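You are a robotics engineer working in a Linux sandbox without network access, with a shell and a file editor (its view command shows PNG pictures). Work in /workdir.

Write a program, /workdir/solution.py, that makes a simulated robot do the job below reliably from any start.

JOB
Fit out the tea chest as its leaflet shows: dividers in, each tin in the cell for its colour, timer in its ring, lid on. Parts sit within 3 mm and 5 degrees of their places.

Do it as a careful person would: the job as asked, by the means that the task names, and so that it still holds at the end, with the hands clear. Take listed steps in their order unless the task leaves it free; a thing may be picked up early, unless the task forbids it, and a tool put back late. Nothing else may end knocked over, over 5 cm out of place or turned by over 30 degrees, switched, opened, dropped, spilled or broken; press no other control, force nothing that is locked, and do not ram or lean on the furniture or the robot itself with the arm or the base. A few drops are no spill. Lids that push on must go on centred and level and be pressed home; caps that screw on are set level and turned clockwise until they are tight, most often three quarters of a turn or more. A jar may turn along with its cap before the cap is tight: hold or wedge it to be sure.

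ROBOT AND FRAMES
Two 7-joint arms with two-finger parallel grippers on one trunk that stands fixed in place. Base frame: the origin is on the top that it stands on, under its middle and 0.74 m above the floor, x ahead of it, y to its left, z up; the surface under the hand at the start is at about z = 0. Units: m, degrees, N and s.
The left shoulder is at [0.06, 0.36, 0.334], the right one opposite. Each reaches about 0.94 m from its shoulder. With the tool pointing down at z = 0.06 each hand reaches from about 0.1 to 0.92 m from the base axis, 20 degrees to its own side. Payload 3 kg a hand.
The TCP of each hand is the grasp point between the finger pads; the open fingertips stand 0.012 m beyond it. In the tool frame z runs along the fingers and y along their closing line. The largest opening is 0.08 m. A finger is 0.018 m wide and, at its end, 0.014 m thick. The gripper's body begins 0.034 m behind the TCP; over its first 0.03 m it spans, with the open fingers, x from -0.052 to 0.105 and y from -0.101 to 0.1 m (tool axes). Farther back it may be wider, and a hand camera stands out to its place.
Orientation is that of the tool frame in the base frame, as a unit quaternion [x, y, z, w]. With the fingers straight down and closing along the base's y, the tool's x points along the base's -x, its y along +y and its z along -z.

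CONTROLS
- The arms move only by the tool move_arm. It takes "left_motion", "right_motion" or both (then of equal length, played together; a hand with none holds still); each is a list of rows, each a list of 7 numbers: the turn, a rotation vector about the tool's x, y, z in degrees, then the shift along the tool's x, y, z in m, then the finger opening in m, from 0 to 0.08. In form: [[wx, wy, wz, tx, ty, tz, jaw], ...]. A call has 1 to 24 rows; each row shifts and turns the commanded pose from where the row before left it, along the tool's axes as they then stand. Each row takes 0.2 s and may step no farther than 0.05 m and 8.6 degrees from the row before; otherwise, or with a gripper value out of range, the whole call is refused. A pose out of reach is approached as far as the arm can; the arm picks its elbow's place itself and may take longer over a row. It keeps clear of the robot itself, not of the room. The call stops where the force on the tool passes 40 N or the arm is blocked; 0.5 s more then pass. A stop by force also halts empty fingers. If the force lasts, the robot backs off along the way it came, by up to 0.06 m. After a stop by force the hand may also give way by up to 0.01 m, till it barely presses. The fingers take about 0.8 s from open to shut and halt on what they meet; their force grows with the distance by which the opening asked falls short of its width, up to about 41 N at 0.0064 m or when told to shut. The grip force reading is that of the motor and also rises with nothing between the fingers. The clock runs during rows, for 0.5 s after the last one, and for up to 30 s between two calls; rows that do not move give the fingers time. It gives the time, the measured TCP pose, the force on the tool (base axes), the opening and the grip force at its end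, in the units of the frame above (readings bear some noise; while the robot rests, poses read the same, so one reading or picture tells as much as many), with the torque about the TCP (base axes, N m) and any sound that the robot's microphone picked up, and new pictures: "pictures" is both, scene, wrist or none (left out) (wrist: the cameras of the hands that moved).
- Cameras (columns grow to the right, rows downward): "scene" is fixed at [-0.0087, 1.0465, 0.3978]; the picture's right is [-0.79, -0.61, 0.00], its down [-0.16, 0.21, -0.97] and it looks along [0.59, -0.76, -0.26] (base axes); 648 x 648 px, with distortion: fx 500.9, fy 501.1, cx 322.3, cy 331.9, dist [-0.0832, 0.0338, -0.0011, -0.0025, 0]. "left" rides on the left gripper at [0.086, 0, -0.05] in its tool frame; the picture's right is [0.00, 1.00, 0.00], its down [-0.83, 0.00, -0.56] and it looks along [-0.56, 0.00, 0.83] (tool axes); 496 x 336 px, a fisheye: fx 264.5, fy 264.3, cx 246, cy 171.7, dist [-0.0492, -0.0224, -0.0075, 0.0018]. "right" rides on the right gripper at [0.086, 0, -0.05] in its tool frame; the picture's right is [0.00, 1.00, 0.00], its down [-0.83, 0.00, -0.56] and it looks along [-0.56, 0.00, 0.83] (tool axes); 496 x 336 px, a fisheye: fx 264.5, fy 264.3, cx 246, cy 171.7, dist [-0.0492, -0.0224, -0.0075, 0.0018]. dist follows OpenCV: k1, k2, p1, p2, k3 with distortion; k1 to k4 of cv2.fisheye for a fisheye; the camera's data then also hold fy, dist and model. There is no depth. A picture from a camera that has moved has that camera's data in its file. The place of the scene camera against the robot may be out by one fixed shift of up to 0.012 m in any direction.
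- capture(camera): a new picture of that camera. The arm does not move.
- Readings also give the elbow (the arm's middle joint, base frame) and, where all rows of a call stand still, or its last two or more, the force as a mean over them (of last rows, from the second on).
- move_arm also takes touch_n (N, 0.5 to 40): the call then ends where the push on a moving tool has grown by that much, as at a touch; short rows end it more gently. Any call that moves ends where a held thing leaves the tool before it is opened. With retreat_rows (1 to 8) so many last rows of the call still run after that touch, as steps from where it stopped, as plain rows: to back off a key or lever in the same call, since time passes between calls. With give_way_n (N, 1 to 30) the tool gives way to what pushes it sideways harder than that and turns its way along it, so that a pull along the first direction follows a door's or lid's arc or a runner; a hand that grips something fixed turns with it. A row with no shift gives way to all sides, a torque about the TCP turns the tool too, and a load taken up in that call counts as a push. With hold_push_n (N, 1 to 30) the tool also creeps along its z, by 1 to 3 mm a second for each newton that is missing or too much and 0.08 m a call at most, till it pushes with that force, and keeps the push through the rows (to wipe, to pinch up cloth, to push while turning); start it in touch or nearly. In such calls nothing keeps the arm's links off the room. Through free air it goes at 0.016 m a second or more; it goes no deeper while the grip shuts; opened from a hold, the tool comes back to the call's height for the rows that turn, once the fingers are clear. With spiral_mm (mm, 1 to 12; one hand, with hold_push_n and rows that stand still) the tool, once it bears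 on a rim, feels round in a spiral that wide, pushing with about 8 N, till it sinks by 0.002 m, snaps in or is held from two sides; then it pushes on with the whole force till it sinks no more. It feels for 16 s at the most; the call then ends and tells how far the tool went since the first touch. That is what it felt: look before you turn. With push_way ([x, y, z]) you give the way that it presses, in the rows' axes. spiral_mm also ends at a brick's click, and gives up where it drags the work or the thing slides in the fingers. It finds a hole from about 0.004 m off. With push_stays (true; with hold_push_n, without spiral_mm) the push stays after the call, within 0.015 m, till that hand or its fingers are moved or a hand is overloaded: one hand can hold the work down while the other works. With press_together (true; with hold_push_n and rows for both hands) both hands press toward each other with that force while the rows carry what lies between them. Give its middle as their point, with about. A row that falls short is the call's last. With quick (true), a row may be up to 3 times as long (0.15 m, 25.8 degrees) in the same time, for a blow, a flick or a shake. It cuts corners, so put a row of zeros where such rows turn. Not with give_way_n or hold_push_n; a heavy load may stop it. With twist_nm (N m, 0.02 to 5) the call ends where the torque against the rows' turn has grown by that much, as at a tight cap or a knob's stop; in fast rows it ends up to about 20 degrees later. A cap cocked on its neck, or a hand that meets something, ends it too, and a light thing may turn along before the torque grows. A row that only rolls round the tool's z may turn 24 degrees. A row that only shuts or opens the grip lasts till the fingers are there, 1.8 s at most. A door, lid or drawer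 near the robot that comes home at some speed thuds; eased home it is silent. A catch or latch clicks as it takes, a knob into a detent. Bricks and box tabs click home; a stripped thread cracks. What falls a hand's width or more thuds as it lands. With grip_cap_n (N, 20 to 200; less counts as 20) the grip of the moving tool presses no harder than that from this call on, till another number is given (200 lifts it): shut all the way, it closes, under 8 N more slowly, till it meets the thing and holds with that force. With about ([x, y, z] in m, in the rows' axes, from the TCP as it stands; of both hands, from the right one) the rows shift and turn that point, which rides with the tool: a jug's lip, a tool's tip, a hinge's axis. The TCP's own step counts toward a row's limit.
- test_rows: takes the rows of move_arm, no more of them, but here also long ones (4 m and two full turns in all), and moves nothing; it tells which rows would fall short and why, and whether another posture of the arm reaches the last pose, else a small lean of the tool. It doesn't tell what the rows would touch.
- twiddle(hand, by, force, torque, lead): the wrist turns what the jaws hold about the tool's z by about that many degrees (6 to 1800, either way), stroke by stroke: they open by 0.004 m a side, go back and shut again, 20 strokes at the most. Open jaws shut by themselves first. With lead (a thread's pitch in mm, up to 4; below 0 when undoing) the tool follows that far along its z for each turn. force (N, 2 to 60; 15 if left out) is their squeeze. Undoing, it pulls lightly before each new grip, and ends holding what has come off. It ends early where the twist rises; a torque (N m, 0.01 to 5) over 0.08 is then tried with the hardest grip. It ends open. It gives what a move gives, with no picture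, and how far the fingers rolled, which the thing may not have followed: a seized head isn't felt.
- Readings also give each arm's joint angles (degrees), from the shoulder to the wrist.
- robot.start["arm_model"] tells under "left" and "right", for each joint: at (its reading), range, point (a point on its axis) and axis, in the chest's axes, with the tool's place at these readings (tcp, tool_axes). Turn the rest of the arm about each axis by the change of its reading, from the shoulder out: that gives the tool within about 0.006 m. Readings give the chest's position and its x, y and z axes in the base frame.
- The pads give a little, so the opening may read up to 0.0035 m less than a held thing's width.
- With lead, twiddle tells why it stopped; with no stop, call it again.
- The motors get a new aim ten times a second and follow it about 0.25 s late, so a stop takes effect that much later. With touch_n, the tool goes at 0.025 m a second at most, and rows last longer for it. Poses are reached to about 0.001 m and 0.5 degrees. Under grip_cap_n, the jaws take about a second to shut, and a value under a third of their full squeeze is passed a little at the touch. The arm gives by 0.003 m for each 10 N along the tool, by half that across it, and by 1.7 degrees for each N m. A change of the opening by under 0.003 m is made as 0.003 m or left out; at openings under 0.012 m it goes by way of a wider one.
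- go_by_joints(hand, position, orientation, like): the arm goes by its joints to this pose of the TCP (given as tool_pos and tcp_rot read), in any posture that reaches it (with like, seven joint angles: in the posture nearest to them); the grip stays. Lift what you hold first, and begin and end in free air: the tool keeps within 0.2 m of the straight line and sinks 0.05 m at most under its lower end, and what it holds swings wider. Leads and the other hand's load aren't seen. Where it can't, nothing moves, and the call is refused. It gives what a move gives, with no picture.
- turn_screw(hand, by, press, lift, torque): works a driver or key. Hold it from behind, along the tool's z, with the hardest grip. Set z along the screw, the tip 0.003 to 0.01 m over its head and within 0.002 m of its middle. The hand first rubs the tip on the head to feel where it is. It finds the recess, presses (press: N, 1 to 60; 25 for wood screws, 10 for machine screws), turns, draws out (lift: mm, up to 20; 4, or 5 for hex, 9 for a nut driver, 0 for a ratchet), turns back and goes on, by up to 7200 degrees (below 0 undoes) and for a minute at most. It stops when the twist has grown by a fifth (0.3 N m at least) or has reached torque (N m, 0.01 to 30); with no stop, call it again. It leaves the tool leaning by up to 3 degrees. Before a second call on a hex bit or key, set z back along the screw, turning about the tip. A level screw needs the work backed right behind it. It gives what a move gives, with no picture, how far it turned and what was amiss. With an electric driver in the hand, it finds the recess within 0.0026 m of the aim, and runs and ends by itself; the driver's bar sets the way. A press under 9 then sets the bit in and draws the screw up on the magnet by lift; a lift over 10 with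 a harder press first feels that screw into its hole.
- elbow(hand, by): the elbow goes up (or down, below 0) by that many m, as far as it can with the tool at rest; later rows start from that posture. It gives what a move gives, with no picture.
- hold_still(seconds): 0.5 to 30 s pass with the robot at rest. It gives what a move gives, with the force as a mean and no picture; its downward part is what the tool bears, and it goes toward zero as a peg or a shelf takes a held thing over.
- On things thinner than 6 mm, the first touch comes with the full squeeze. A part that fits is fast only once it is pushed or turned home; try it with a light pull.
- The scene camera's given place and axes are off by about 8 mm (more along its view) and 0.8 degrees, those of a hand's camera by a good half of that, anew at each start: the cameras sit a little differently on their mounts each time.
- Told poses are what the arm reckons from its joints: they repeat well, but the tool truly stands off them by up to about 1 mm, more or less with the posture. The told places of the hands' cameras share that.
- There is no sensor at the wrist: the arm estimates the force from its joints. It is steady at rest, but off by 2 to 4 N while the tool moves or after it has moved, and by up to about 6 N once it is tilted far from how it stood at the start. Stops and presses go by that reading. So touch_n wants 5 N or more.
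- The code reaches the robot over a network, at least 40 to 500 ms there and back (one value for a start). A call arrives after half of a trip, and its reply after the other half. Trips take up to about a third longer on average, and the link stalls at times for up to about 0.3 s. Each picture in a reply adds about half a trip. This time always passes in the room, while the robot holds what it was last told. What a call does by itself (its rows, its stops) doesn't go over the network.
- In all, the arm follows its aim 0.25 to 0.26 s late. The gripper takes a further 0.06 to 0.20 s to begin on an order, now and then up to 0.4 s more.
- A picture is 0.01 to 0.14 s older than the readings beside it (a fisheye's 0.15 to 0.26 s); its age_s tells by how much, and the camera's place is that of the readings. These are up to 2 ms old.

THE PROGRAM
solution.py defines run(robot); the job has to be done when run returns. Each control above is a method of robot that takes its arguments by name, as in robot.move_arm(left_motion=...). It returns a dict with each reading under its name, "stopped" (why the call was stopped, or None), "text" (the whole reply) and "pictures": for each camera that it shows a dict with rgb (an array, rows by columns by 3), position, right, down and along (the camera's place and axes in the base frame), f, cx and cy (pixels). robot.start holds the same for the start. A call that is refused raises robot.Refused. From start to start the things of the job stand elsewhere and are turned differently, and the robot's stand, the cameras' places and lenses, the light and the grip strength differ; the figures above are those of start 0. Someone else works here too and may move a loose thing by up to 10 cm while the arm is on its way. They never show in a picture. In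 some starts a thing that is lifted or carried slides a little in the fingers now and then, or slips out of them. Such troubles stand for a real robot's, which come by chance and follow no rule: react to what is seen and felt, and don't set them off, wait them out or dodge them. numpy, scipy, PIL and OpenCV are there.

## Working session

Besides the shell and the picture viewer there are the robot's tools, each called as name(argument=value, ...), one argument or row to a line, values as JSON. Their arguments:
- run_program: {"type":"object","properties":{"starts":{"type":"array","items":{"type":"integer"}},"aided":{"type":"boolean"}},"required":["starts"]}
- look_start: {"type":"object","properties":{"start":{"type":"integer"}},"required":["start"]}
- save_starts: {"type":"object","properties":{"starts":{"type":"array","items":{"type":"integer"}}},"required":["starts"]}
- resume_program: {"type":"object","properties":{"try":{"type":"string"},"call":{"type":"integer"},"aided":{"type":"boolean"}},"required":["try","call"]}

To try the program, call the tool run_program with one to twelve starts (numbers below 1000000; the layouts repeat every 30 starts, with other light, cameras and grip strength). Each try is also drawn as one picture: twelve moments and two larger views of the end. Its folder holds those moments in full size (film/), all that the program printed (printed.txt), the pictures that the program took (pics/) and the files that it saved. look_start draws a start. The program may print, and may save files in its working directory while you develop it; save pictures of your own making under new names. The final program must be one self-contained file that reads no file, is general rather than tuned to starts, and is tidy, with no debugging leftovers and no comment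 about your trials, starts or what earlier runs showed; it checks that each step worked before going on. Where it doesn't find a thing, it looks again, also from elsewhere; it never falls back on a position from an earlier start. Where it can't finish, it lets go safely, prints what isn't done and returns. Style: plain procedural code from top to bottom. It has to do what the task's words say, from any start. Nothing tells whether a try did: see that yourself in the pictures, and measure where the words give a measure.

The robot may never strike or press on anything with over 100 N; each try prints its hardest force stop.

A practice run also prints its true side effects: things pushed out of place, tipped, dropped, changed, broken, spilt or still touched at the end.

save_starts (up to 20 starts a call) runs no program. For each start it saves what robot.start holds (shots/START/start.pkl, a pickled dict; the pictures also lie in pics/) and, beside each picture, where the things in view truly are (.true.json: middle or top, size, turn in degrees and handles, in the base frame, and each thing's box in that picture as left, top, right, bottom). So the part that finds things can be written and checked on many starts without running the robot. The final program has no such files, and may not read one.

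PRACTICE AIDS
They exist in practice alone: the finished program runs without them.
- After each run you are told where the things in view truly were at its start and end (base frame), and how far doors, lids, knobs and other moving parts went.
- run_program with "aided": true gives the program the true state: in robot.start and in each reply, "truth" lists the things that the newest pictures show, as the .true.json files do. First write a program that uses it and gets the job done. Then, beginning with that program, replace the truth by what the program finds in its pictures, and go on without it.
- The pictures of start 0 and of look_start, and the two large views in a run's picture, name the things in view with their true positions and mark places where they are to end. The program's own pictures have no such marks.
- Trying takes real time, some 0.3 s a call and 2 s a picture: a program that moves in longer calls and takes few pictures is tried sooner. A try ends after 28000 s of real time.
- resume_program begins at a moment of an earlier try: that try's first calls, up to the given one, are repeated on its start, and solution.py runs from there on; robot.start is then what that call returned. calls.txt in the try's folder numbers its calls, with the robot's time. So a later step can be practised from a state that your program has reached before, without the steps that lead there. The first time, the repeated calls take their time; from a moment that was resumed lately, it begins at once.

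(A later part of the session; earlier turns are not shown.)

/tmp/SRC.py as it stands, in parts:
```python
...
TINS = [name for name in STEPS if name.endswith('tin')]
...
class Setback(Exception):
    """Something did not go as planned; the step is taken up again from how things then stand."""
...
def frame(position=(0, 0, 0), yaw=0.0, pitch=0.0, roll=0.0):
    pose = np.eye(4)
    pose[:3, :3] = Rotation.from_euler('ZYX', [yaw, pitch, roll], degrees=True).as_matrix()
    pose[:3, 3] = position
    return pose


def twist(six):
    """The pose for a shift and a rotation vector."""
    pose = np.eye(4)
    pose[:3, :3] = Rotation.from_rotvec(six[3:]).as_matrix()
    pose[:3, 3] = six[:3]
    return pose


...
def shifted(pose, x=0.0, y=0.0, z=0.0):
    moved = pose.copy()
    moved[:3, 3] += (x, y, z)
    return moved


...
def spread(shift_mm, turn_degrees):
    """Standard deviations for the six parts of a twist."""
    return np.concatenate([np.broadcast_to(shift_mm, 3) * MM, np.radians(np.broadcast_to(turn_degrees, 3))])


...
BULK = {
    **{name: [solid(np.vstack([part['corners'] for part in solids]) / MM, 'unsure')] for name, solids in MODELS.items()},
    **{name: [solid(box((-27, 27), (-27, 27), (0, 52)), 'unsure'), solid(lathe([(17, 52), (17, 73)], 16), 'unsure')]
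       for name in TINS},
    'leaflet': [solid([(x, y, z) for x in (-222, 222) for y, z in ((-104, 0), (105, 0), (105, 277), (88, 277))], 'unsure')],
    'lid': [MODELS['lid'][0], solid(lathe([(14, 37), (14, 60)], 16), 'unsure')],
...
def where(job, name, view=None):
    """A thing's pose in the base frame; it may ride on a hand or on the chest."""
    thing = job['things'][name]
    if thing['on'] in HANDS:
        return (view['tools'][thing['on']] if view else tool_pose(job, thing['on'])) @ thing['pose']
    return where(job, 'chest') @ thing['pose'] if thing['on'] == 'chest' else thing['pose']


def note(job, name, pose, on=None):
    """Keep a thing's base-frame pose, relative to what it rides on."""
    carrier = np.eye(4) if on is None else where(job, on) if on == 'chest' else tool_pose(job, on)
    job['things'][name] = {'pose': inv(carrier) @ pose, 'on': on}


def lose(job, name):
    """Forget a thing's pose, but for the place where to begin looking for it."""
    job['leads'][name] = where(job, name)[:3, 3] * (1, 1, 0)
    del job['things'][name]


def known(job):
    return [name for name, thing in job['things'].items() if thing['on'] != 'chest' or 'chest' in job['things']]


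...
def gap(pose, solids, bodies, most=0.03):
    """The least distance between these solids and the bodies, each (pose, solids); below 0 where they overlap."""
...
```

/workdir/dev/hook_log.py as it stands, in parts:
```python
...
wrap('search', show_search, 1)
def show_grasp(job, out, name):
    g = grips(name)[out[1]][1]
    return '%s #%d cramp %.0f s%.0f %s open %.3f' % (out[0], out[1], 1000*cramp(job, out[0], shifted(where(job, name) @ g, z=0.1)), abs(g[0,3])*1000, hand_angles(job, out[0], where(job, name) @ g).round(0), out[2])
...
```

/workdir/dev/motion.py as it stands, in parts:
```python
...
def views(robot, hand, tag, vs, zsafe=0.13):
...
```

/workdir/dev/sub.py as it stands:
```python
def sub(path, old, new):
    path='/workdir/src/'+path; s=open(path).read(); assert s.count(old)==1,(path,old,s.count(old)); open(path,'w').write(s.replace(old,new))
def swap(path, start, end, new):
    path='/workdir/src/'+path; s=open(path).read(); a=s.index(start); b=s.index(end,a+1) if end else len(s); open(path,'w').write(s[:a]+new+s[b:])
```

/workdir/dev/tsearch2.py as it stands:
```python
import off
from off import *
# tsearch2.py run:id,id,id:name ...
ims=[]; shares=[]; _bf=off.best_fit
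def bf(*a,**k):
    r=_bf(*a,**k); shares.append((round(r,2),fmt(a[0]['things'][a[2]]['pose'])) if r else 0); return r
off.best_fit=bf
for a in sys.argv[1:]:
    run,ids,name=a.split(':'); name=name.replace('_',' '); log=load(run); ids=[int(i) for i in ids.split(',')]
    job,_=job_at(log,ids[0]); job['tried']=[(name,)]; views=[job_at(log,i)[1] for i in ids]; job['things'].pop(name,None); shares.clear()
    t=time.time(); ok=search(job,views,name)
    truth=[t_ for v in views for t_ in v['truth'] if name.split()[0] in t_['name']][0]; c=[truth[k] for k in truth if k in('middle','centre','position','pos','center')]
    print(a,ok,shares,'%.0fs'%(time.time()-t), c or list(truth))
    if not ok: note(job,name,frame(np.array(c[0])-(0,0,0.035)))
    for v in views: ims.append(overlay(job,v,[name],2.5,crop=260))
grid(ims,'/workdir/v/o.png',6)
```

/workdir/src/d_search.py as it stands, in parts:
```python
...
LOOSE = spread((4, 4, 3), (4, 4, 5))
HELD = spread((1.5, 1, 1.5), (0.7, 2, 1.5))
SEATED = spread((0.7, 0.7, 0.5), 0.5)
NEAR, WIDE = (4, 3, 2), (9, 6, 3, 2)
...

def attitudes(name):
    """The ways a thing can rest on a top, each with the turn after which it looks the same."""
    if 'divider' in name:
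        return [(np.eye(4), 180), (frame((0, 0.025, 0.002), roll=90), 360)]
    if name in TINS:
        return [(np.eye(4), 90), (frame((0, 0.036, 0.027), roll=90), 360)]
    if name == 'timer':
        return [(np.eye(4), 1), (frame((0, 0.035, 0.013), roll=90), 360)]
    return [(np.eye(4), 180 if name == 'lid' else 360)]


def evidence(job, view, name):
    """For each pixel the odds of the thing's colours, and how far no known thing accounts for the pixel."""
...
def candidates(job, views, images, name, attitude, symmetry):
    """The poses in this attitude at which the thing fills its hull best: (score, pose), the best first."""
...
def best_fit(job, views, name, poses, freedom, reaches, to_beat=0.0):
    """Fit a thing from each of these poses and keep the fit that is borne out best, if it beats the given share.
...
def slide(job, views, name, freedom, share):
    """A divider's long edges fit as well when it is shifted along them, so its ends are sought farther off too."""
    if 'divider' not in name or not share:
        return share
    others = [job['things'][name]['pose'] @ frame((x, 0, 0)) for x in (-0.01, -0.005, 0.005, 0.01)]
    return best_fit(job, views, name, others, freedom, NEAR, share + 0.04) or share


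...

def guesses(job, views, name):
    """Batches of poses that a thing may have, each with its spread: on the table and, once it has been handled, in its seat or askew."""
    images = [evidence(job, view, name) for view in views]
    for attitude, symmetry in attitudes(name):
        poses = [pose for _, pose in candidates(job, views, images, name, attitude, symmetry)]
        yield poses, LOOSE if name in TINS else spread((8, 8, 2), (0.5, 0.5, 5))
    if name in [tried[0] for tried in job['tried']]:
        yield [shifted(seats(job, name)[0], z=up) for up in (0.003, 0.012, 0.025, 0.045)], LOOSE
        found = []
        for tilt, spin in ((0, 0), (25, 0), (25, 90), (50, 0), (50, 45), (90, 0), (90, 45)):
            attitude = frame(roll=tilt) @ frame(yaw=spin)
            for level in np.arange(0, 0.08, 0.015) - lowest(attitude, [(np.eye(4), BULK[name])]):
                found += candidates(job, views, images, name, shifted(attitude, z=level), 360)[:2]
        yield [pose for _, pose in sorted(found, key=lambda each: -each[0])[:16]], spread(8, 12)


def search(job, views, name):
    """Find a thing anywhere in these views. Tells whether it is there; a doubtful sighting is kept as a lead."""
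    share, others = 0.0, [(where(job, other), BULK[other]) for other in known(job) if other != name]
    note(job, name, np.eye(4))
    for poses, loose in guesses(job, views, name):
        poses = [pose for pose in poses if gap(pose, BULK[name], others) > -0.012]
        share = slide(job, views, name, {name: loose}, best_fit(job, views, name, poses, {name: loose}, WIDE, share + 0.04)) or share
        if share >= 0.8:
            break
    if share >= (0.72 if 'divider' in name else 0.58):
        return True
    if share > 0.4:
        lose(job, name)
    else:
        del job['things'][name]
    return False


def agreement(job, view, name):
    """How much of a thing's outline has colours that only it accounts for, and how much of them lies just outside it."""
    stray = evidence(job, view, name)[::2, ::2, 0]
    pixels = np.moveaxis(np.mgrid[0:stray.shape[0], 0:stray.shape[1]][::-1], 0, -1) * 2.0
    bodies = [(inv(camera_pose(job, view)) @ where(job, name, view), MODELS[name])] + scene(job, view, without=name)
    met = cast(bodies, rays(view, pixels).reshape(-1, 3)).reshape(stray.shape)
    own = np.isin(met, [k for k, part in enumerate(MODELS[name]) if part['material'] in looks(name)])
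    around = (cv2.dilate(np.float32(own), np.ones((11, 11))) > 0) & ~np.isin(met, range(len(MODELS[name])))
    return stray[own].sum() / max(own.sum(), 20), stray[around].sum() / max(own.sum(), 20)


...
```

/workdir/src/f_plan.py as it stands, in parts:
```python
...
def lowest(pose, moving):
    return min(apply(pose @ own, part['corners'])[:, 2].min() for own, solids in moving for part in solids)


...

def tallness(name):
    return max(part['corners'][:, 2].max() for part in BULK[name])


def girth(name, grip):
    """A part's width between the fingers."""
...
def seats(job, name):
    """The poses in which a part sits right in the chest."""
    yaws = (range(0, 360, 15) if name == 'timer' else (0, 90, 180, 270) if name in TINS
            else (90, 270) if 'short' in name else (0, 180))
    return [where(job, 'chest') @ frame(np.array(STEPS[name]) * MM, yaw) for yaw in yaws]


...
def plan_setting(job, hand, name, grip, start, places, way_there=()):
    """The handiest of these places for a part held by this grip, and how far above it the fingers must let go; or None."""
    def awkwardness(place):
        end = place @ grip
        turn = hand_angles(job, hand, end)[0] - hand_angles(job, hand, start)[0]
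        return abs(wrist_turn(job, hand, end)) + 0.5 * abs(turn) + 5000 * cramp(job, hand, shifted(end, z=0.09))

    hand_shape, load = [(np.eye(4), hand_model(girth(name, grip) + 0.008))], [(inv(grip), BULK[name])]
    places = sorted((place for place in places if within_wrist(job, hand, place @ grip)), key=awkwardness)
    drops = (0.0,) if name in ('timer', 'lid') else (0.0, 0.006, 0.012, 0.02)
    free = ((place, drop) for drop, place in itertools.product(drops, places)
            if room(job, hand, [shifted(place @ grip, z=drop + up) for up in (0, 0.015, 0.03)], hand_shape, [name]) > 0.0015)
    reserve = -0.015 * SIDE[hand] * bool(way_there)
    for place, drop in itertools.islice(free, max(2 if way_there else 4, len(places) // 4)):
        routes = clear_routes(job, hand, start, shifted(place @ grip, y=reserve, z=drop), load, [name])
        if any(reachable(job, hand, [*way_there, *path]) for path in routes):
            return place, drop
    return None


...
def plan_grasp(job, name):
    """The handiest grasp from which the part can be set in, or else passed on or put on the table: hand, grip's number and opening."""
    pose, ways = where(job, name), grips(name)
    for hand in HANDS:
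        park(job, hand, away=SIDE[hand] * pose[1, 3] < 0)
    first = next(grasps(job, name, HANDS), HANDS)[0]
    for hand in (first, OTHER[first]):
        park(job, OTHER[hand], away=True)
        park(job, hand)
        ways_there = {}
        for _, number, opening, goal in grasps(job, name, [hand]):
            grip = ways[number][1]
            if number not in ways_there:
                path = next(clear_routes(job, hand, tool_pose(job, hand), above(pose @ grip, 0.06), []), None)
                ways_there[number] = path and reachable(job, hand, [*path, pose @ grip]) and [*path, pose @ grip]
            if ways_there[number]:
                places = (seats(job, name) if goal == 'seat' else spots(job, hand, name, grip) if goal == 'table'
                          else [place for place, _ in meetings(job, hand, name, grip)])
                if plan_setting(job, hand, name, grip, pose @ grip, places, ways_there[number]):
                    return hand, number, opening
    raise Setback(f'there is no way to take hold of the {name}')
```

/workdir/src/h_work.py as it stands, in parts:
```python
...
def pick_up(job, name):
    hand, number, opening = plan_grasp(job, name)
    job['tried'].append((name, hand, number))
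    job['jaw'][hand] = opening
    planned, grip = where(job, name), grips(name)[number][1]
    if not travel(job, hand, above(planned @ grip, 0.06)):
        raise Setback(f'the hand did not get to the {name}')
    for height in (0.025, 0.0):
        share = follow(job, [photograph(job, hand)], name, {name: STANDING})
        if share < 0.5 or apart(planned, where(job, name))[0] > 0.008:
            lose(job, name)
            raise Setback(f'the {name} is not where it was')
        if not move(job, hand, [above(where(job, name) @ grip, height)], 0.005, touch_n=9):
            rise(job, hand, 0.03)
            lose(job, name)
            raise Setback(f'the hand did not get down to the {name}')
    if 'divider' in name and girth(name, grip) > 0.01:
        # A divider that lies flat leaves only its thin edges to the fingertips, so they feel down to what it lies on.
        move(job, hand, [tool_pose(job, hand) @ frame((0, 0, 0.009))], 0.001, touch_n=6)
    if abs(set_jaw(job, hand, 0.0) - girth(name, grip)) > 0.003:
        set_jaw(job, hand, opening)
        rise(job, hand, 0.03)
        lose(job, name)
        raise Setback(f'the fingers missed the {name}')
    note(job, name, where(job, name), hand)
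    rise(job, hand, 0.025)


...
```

```bash
cd /workdir/dev && python - <<'P'
from sub import *
swap('d_search.py', "def guesses(job, views, name):", "def agreement(", '''def guesses(job, views, name):
    """Batches of poses that a thing may have, each with its spread: on the table and, once it has been handled, in its seat or askew."""
    images = [evidence(job, view, name) for view in views]
    for attitude, symmetry in attitudes(name):
        poses = [pose for _, pose in candidates(job, views, images, name, attitude, symmetry)]
        yield poses, LOOSE if name in TINS else spread((8, 8, 2), (0.5, 0.5, 5))
    if name in [tried[0] for tried in job['tried']]:
        yield [shifted(seats(job, name)[0], z=up) for up in (0.003, 0.012, 0.025, 0.045)], LOOSE
        found, middle = [], frame((0, 0, tallness(name) / 2))
        for tilt, spin in ((0, 0), (25, 0), (25, 90), (50, 0), (50, 45), (90, 0), (90, 45), (130, 0)):
            attitude = frame(roll=tilt) @ frame(yaw=spin)
            for level in np.arange(0, 0.08, 0.015) - lowest(attitude, [(np.eye(4), BULK[name])]):
                found += candidates(job, views, images, name, shifted(attitude, z=level), 360)[:2]
        yield [pose for _, pose in sorted(found, key=lambda each: -each[0])[:16]], ASKEW
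        turns = [twist([0, 0, 0, *np.radians(angle) * axis]) for angle in (20, -20, 40, -40, 90, -90, 180) for axis in np.eye(3)]
        for _ in range(2):
            yield [where(job, name) @ middle @ turn @ inv(middle) for turn in turns], ASKEW


def search(job, views, name):
    """Find a thing anywhere in these views. Tells whether it is there; a doubtful sighting is kept as a lead."""
    others = [(where(job, other), BULK[other]) for other in known(job) if other != name]
    best, needed, pose = 0.0, 1.0, np.eye(4)
    note(job, name, pose)
    for poses, loose in guesses(job, views, name):
        poses = [each for each in poses if gap(each, BULK[name], others) > -0.012]
        share = slide(job, views, name, {name: loose}, best_fit(job, views, name, poses, {name: loose}, WIDE, best + 0.04))
        if share:
            fill, spill = np.mean([agreement(job, view, name) for view in views], 0)
            if fill >= 0.4:
                best, needed, pose = share, 0.72 if 'divider' in name and spill > 0.2 else 0.58, where(job, name)
        note(job, name, pose)
        if best >= 0.8:
            break
    if best >= needed:
        return True
    if best > 0.3:
        lose(job, name)
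    else:
        del job['things'][name]
    return False


''')
sub('d_search.py', "HELD = spread(", "ASKEW = spread(8, 12)\nHELD = spread(")
sub('f_plan.py', """def tallness(name):
    return max(part['corners'][:, 2].max() for part in BULK[name])


""", "")
sub('d_search.py', "def attitudes(name):", """def tallness(name):
    return max(part['corners'][:, 2].max() for part in BULK[name])


def attitudes(name):""")
P
timeout 570 python tsearch2.py 019_start42:432,435,438:blue_tin 019_start42:441,444,447:blue_tin 022_start56:93,96,102:long_divider | sed 's/np.float64//g'
```

```text
019_start42:432,435,438:blue_tin False [((0.25), '(389.1 104.1 4.8 | 3.5 3.7 -0.2)'), 0, ((0.32), '(368.4 118.9 31.7 | -79.9 -3.7 2.3)'), ((0.38), '(376.8 106.7 30.2 | 93.7 -8.0 -2.6)'), 0, 0] 34s [[0.376, 0.111, 0.075]]
019_start42:441,444,447:blue_tin True [((0.26), '(374.0 106.0 1.2 | 9.7 -1.4 -1.5)'), 0, ((0.33), '(383.0 109.3 17.7 | -84.5 1.7 -3.4)'), 0, ((0.5), '(370.0 146.8 70.6 | -154.2 60.5 -70.3)'), ((0.78), '(370.7 146.7 70.4 | -162.8 42.3 -76.5)')] 40s [[0.376, 0.111, 0.075]]
022_start56:93,96,102:long_divider True [((0.45), '(357.5 -374.4 8.1 | 125.2 -0.1 0.0)'), 0, 0, ((0.59), '(334.1 29.7 5.5 | -91.0 3.5 -1.4)'), ((0.66), '(334.0 19.6 1.5 | -91.1 1.8 -1.5)'), ((0.72), '(293.4 -369.0 54.5 | 125.4 -0.2 88.7)'), 0, 0, 0] 76s [[0.314, -0.355, 0.056]]
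```

View /workdir/v/o.png

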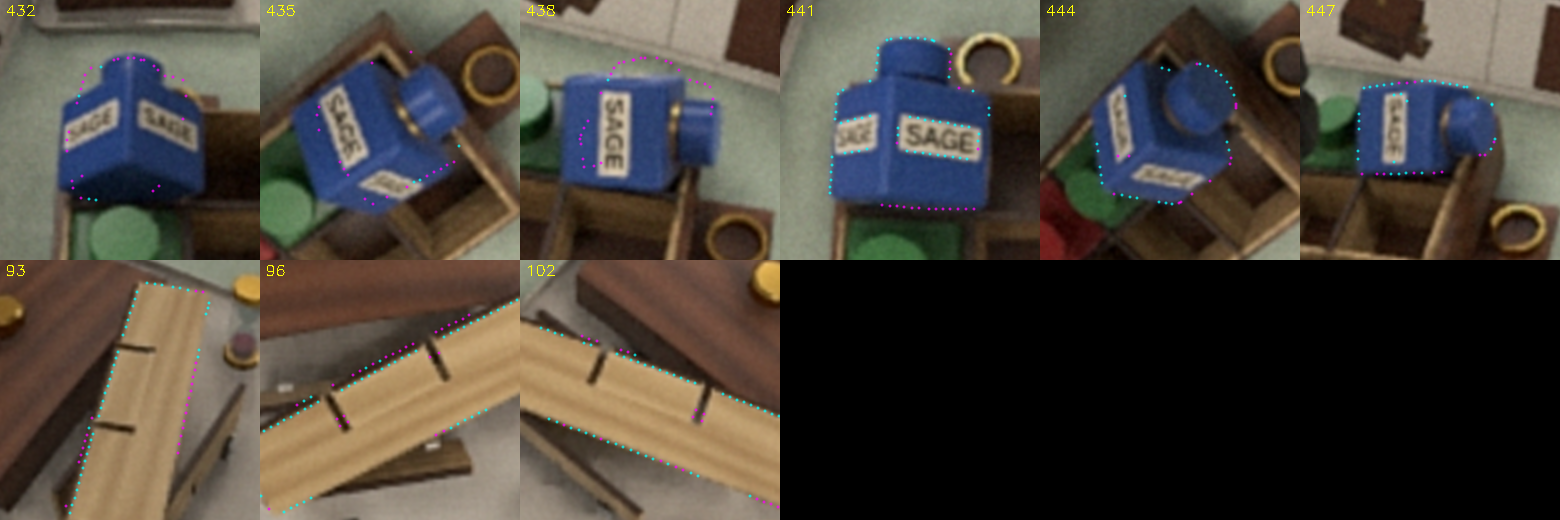

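```bash
cd /workdir/dev && python - <<'P'
from sub import *
sub('d_search.py', """        found, middle = [], frame((0, 0, tallness(name) / 2))
""", """        poses, middle = [], frame((0, 0, tallness(name) / 2))
""")
sub('d_search.py', """            for level in np.arange(0, 0.08, 0.015) - lowest(attitude, [(np.eye(4), BULK[name])]):
                found += candidates(job, views, images, name, shifted(attitude, z=level), 360)[:2]
        yield [pose for _, pose in sorted(found, key=lambda each: -each[0])[:16]], ASKEW
""", """            levels = np.arange(0, 0.08, 0.015) - lowest(attitude, [(np.eye(4), BULK[name])])
            found = [each for level in levels for each in candidates(job, views, images, name, shifted(attitude, z=level), 360)[:2]]
            poses += [pose for _, pose in sorted(found, key=lambda each: -each[0])[:4]]
        yield poses, ASKEW
""")
sub('h_work.py', """    hand, number, opening = plan_grasp(job, name)
    job['tried']""", """    grasp = plan_grasp(job, name)
    if not grasp:
        lose(job, name)
        raise Setback(f'there is no way to take hold of the {name}')
    hand, number, opening = grasp
    job['tried']""")
sub('f_plan.py', """    raise Setback(f'there is no way to take hold of the {name}')
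""", """    return None
""")
sub('f_plan.py', "hand, grip's number and opening.", "(hand, grip's number, opening) or None.")
P
sed -i 's/^def show_grasp(job, out, name):/&\n    if not out: return ""/' hook_log.py
timeout 570 python tsearch2.py 019_start42:432,435,438:blue_tin 019_start42:441,444,447:blue_tin | sed 's/np.float64//g'
cd /workdir; sed "s/NAMES/['red tin', 'blue tin', 'black tin', 'timer']/; s/TILT/True/" dev/h_sab.py > /tmp/h.py; dev/build.sh dev/hook_log.py /tmp/h.py
```

```text
019_start42:432,435,438:blue_tin True [((0.25), '(389.1 104.1 4.8 | 3.5 3.7 -0.2)'), 0, ((0.32), '(368.4 118.9 31.7 | -79.9 -3.7 2.3)'), ((0.6), '(357.1 121.2 93.7 | 100.0 8.9 141.1)'), ((0.84), '(370.3 147.4 69.3 | -2.6 46.1 75.5)')] 32s [[0.376, 0.111, 0.075]]
019_start42:441,444,447:blue_tin True [((0.26), '(374.0 106.0 1.2 | 9.7 -1.4 -1.5)'), 0, ((0.33), '(383.0 109.3 17.7 | -84.5 1.7 -3.4)'), ((0.82), '(371.0 146.9 70.2 | 16.6 -41.9 77.3)')] 32s [[0.376, 0.111, 0.075]]
1517 lines
```

run_program(
  starts=[53,54,56,57,59],
  aided=true,
)

```text
start 53: the program ran to its end; ended at 1412 s after 516 calls; force stops 0; side effects: none; picture: runs/023_start53/film.png
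truly, at the start (base frame, m): tea chest middle [0.341, -0.058, 0.031], turned -95.0 degrees; long divider middle [0.22, -0.391, 0.029], turned -78.0 degrees; short divider middle [0.26, -0.34, 0.029], turned 12.0 degrees; short divider middle [0.309, -0.329, 0.029], turned 12.0 degrees; red tea tin middle [0.432, 0.376, 0.041], turned -89.0 degrees; green tea tin middle [0.325, 0.362, 0.041], turned 22.0 degrees; blue tea tin middle [0.422, 0.248, 0.041], turned -158.0 degrees; yellow tea tin middle [0.22, 0.312, 0.041], turned -126.0 degrees; black tea tin middle [0.348, 0.206, 0.041], turned -78.0 degrees; orange tea tin middle [0.262, 0.185, 0.041], turned -78.0 degrees; sand timer middle [0.476, -0.493, 0.035], turned 154.0 degrees; tea chest lid middle [0.419, -0.339, 0.034], turned -78.0 degrees; tea chest leaflet middle [0.585, -0.05, 0.133], turned -90.0 degrees; instant coffee jar lid middle [0.92, 0.22, 0.256], turned 180.0 degrees; instant coffee jar middle [0.92, 0.22, 0.19], turned 180.0 degrees; coffee bean jar lid middle [0.92, 0.1, 0.256], turned 180.0 degrees
truly, at the end (base frame, m): tea chest middle [0.341, -0.058, 0.031], turned -95.0 degrees; long divider middle [0.22, -0.391, 0.029], turned -78.0 degrees; short divider middle [0.26, -0.34, 0.029], turned 12.0 degrees; short divider middle [0.309, -0.329, 0.029], turned 12.0 degrees; red tea tin middle [0.378, 0.023, 0.047], turned 175.0 degrees; green tea tin middle [0.325, 0.362, 0.041], turned 22.0 degrees; blue tea tin middle [0.368, -0.097, 0.047], turned 85.0 degrees; yellow tea tin middle [0.22, 0.312, 0.041], turned -126.0 degrees; black tea tin middle [0.313, -0.033, 0.047], turned 174.0 degrees; orange tea tin middle [0.262, 0.185, 0.041], turned -78.0 degrees; sand timer middle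 [0.327, -0.198, 0.025], turned -50.0 degrees; tea chest lid middle [0.419, -0.339, 0.034], turned -78.0 degrees
10 setbacks; ['Not done: timer']

start 54: the program ran to its end; ended at 1099 s after 398 calls; force stops 0; side effects: none; picture: runs/023_start54/film.png
truly, at the start (base frame, m): tea chest middle [0.295, 0.0, 0.031], turned -90.0 degrees; long divider middle [0.22, -0.341, 0.029], turned -78.0 degrees; short divider middle [0.26, -0.29, 0.029], turned 12.0 degrees; short divider middle [0.309, -0.279, 0.029], turned 12.0 degrees; red tea tin middle [0.425, 0.378, 0.041], turned 159.0 degrees; green tea tin middle [0.341, 0.351, 0.041], turned 96.0 degrees; blue tea tin middle [0.47, 0.29, 0.041], turned -149.0 degrees; yellow tea tin middle [0.246, 0.357, 0.041], turned 113.0 degrees; black tea tin middle [0.354, 0.255, 0.041], turned -78.0 degrees; orange tea tin middle [0.262, 0.235, 0.041], turned -78.0 degrees; sand timer middle [0.391, -0.423, 0.039], turned 58.0 degrees; tea chest lid middle [0.419, -0.289, 0.034], turned -78.0 degrees; tea chest leaflet middle [0.585, 0.0, 0.133], turned -90.0 degrees; filter jug lid middle [0.93, -0.01, 0.393], turned 40.0 degrees; filter hopper middle [0.93, -0.01, 0.313], turned 40.0 degrees; water filter jug middle [0.946, 0.004, 0.225], turned 40.0 degrees
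truly, at the end (base frame, m): tea chest middle [0.295, 0.0, 0.031], turned -90.0 degrees; long divider middle [0.22, -0.341, 0.029], turned -78.0 degrees; short divider middle [0.26, -0.29, 0.029], turned 12.0 degrees; short divider middle [0.309, -0.282, 0.029], turned 12.0 degrees; red tea tin middle [0.324, 0.084, 0.047], turned -180.0 degrees; green tea tin middle [0.341, 0.351, 0.041], turned 96.0 degrees; blue tea tin middle [0.325, -0.036, 0.047], turned 91.0 degrees; yellow tea tin middle [0.246, 0.357, 0.041], turned 113.0 degrees; black tea tin middle [0.265, 0.024, 0.047], turned 180.0 degrees; orange tea tin middle [0.262, 0.235, 0.041], turned -78.0 degrees; sand timer middle [0.302, -0.206, 0.017], turned 105.0 degrees; tea chest lid middle [0.42, -0.291, 0.034], turned -77.0 degrees
10 setbacks; ['Not done: timer']

start 56: the program ran to its end; ended at 780 s after 253 calls; force stops 0; side effects: none; picture: runs/023_start56/film.png
truly, at the start (base frame, m): tea chest middle [0.332, 0.005, 0.031], turned -89.0 degrees; long divider middle [0.229, -0.401, 0.029], turned -74.0 degrees; short divider middle [0.265, -0.347, 0.029], turned 16.0 degrees; short divider middle [0.313, -0.333, 0.029], turned 16.0 degrees; red tea tin middle [0.403, 0.391, 0.041], turned 29.0 degrees; green tea tin middle [0.334, 0.348, 0.041], turned -78.0 degrees; blue tea tin middle [0.446, 0.274, 0.041], turned -78.0 degrees; yellow tea tin middle [0.222, 0.338, 0.041], turned 176.0 degrees; black tea tin middle [0.354, 0.255, 0.041], turned -78.0 degrees; orange tea tin middle [0.262, 0.235, 0.041], turned -78.0 degrees; sand timer middle [0.321, -0.455, 0.039], turned -74.0 degrees; tea chest lid middle [0.424, -0.333, 0.034], turned -74.0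 degrees; tea chest leaflet middle [0.567, -0.033, 0.133], turned -86.0 degrees; instant coffee jar lid middle [0.92, 0.27, 0.256], turned 180.0 degrees; instant coffee jar middle [0.92, 0.27, 0.19], turned 180.0 degrees; frappe glass middle [0.93, 0.44, 0.208], turned 38.0 degrees
truly, at the end (base frame, m): tea chest middle [0.332, 0.005, 0.031], turned -89.0 degrees; long divider middle [0.229, -0.401, 0.029], turned -74.0 degrees; short divider middle [0.265, -0.347, 0.029], turned 16.0 degrees; short divider middle [0.313, -0.333, 0.029], turned 16.0 degrees; red tea tin middle [0.362, 0.09, 0.047], turned -89.0 degrees; green tea tin middle [0.334, 0.348, 0.041], turned -78.0 degrees; blue tea tin middle [0.329, -0.027, 0.037], turned -105.0 degrees; yellow tea tin middle [0.222, 0.338, 0.041], turned 176.0 degrees; black tea tin middle [0.354, 0.255, 0.041], turned -78.0 degrees; orange tea tin middle [0.262, 0.235, 0.041], turned -78.0 degrees; sand timer middle [0.321, -0.455, 0.039], turned -74.0 degrees; tea chest lid middle [0.424, -0.333, 0.034], turned -74.0 degrees
8 setbacks; ['Not done: blue tin, black tin, timer']

start 57: the program ran to its end; ended at 644 s after 278 calls; force stops 0; side effects: none; picture: runs/023_start57/film.png
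truly, at the start (base frame, m): tea chest middle [0.361, -0.054, 0.031], turned -81.0 degrees; long divider middle [0.215, -0.392, 0.029], turned -79.0 degrees; short divider middle [0.256, -0.341, 0.029], turned 11.0 degrees; short divider middle [0.305, -0.331, 0.029], turned 11.0 degrees; red tea tin middle [0.436, 0.378, 0.041], turned 20.0 degrees; green tea tin middle [0.327, 0.341, 0.041], turned -178.0 degrees; blue tea tin middle [0.483, 0.288, 0.041], turned -87.0 degrees; yellow tea tin middle [0.253, 0.287, 0.041], turned -75.0 degrees; black tea tin middle [0.378, 0.261, 0.041], turned -168.0 degrees; orange tea tin middle [0.278, 0.194, 0.041], turned -75.0 degrees; sand timer middle [0.302, -0.454, 0.039], turned -79.0 degrees; tea chest lid middle [0.415, -0.341, 0.034], turned -79.0 degrees; parts tray middle [0.357, 0.279, 0.007], turned -75.0 degrees; tea chest leaflet middle [0.583, -0.054, 0.133], turned -90.0 degrees; instant coffee jar lid middle [0.92, 0.22, 0.256], turned 180.0 degrees; instant coffee jar middle [0.92, 0.22, 0.19], turned 180.0 degrees
truly, at the end (base frame, m): tea chest middle [0.361, -0.054, 0.031], turned -82.0 degrees; long divider middle [0.215, -0.392, 0.029], turned -79.0 degrees; short divider middle [0.256, -0.341, 0.029], turned 11.0 degrees; short divider middle [0.305, -0.331, 0.029], turned 11.0 degrees; red tea tin middle [0.378, 0.034, 0.047], turned -82.0 degrees; green tea tin middle [0.327, 0.341, 0.041], turned -178.0 degrees; blue tea tin middle [0.462, 0.035, 0.027], turned 80.0 degrees; yellow tea tin middle [0.253, 0.287, 0.041], turned -75.0 degrees; black tea tin middle [0.378, 0.261, 0.041], turned -168.0 degrees; orange tea tin middle [0.278, 0.194, 0.041], turned -75.0 degrees; sand timer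 middle [0.302, -0.454, 0.039], turned -79.0 degrees; tea chest lid middle [0.415, -0.341, 0.034], turned -79.0 degrees
8 setbacks; ['Not done: blue tin, black tin, timer']

start 59: the program ran to its end; ended at 914 s after 303 calls; force stops 0; side effects: none; picture: runs/023_start59/film.png
truly, at the start (base frame, m): tea chest middle [0.295, 0.1, 0.031], turned -90.0 degrees; long divider middle [0.22, -0.241, 0.029], turned -78.0 degrees; short divider middle [0.26, -0.19, 0.029], turned 12.0 degrees; short divider middle [0.309, -0.179, 0.029], turned 12.0 degrees; red tea tin middle [0.426, 0.468, 0.041], turned -78.0 degrees; green tea tin middle [0.322, 0.495, 0.041], turned -77.0 degrees; blue tea tin middle [0.446, 0.374, 0.041], turned -78.0 degrees; yellow tea tin middle [0.224, 0.428, 0.041], turned -82.0 degrees; black tea tin middle [0.362, 0.378, 0.041], turned -177.0 degrees; orange tea tin middle [0.262, 0.335, 0.041], turned -78.0 degrees; sand timer middle [0.307, -0.302, 0.039], turned -78.0 degrees; tea chest lid middle [0.419, -0.189, 0.034], turned -78.0 degrees; tea chest leaflet middle [0.585, 0.1, 0.133], turned -90.0 degrees; parts tray middle [0.345, 0.415, 0.007], turned -78.0 degrees; parts tray middle [0.345, -0.215, 0.01], turned -78.0 degrees
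truly, at the end (base frame, m): tea chest middle [0.295, 0.1, 0.031], turned -90.0 degrees; long divider middle [0.22, -0.241, 0.029], turned -78.0 degrees; short divider middle [0.26, -0.19, 0.029], turned 12.0 degrees; short divider middle [0.309, -0.179, 0.029], turned 12.0 degrees; red tea tin middle [0.325, 0.184, 0.047], turned -179.0 degrees; green tea tin middle [0.322, 0.495, 0.041], turned -77.0 degrees; blue tea tin middle [0.308, 0.067, 0.037], turned -115.0 degrees; yellow tea tin middle [0.224, 0.428, 0.041], turned -82.0 degrees; black tea tin middle [0.362, 0.378, 0.041], turned -177.0 degrees; orange tea tin middle [0.262, 0.335, 0.041], turned -78.0 degrees; sand timer middle [0.307, -0.302, 0.039], turned -78.0 degrees; tea chest lid middle [0.419, -0.189, 0.034], turned -78.0 degrees
10 setbacks; ['Not done: blue tin, black tin, timer']
```

```bash
cd /workdir; ls runs | tail -30; wc -l src/*.py; cat dev/build.sh; cat dev/h_sab.py; cat dev/sum.sh; cat dev/tr.sh
```

```text
016_start42
017_start38
018_start42
018_start51
018_start63
019_start40
019_start41
019_start42
019_start63
020_start40
021_start40
021_start43
021_start44
021_start45
021_start46
021_start47
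021_start48
021_start49
021_start50
021_start52
022_start53
022_start54
022_start56
022_start57
022_start58
023_start53
023_start54
023_start56
023_start57
023_start59
   96 src/a_head.py
  129 src/b_shapes.py
  247 src/c_fit.py
  196 src/d_search.py
  137 src/e_arms.py
  211 src/f_plan.py
  111 src/g_look.py
  225 src/h_work.py
 1352 total
#!/bin/bash
# build.sh [hook files...]
cd /workdir; rm -f solution.py
for f in src/[a-z]_*.py; do cat $f >> solution.py; printf '\n\n' >> solution.py; done
for f in "$@"; do cat $f >> solution.py; printf '\n\n' >> solution.py; done
python - <<'P'
s=open('/workdir/solution.py').read().rstrip('\n')+'\n'; open('/workdir/solution.py','w').write(s); compile(s,'solution.py','exec'); print(s.count('\n'),'lines')
P
SAB = {'done': set(), 'names': NAMES, 'tilt': TILT}
_line_up_sab = line_up
def line_up(job, hand, name, seat):
    if name in SAB['names'] and name not in SAB['done']:
        SAB['done'].add(name)
        rng = np.random.default_rng(int(abs(job['robot'].start['left_tool_pos'][1]) * 1e4) + list(STEPS).index(name))
        end = shifted(where(job, 'chest') @ seat, z=0.1 - seat[2, 3]) @ inv(job['things'][name]['pose'])
        if 'long' in name: end = shifted(where(job, 'chest') @ seat @ frame(yaw=80 * SIDE[hand] * rng.random()), z=0.09) @ inv(job['things'][name]['pose'])
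        path = next(clear_routes(job, hand, tool_pose(job, hand), end, load_of(job, hand)))
        poses = divide(job, hand, [tool_pose(job, hand), path[0], *path[:-1], path[-2], end, end, end], 0.03, 7.5)
        k = int(rng.integers(3, len(poses) - 3))
        rows = rows_through(poses[:k + 1], 0.0)
        if SAB['tilt']:
            way = rng.uniform(0, 2 * np.pi); turn = twist([0, 0, 0, np.cos(way) * 0.11, np.sin(way) * 0.11, 0])
            tilted = [poses[k] @ np.linalg.matrix_power(turn, i) for i in range(6)]
            tilted = [shifted(p, z=0.004 * i) for i, p in enumerate(tilted)]
            rows += rows_through(tilted, 0.0) + rows_through([tilted[-1]] * 3, 0.06)
        else:
            rows += rows_through(poses[k:k + 3], 0.06)
        if len(rows) > 24: job['robot'].move_arm(**{hand + '_motion': rows[:-24]})
        job['reading'] = job['robot'].move_arm(**{hand + '_motion': rows[-24:]})
        say('SAB', name, k, len(poses), fmt(inv(where(job, 'chest')) @ where(job, name)))
        job['jaw'][hand] = 0.08; lose(job, name)
        raise Setback('dropped on purpose')
    return _line_up_sab(job, hand, name, seat)
def work(job):
    job['to do'] = list(SAB['names']); failed = []
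    for name in SAB['names']:
        begun = job['reading']['time']
        for attempt in range(7):
            if name in job['to do'] and job['reading']['time'] < begun + 600:
                try:
                    fit_in(job, name, attempt); job['to do'].remove(name)
                except (Setback, job['robot'].Refused) as setback:
                    print(f'{name}: {setback}')
        if name in job['to do']:
            return
#!/bin/bash
# sum.sh run_number : setbacks and odd events of each start
for d in $(ls -d /workdir/runs/$1_start* | sort -V); do echo "== $(basename $d) $(grep ' end t=' $d/trace.txt | cut -c1-40)"; grep -E "PRINT|Trace|Error|out of reach|blocked|passed|leant|REFUSED|SAB" $d/trace.txt | grep -v "fitted out" | cut -c1-${W:-110} | awk '{k=$0; sub(/^ *[0-9]+ +/,"",k); if(k!=p) print; p=k}' | head -${N:-6}; done
#!/bin/bash
# tr.sh run_dir from_pattern to_pattern
sed -n "/${2:-.}/,/${3:-^zzz}/p" /workdir/runs/$1/trace.txt | sed 's/the force on the tool changed by as much as was ask[a-z]*/TOUCH/; s/-0\.0 /0 /g; s/ 0\.0 / 0 /g' | cut -c1-${W:-150}
```

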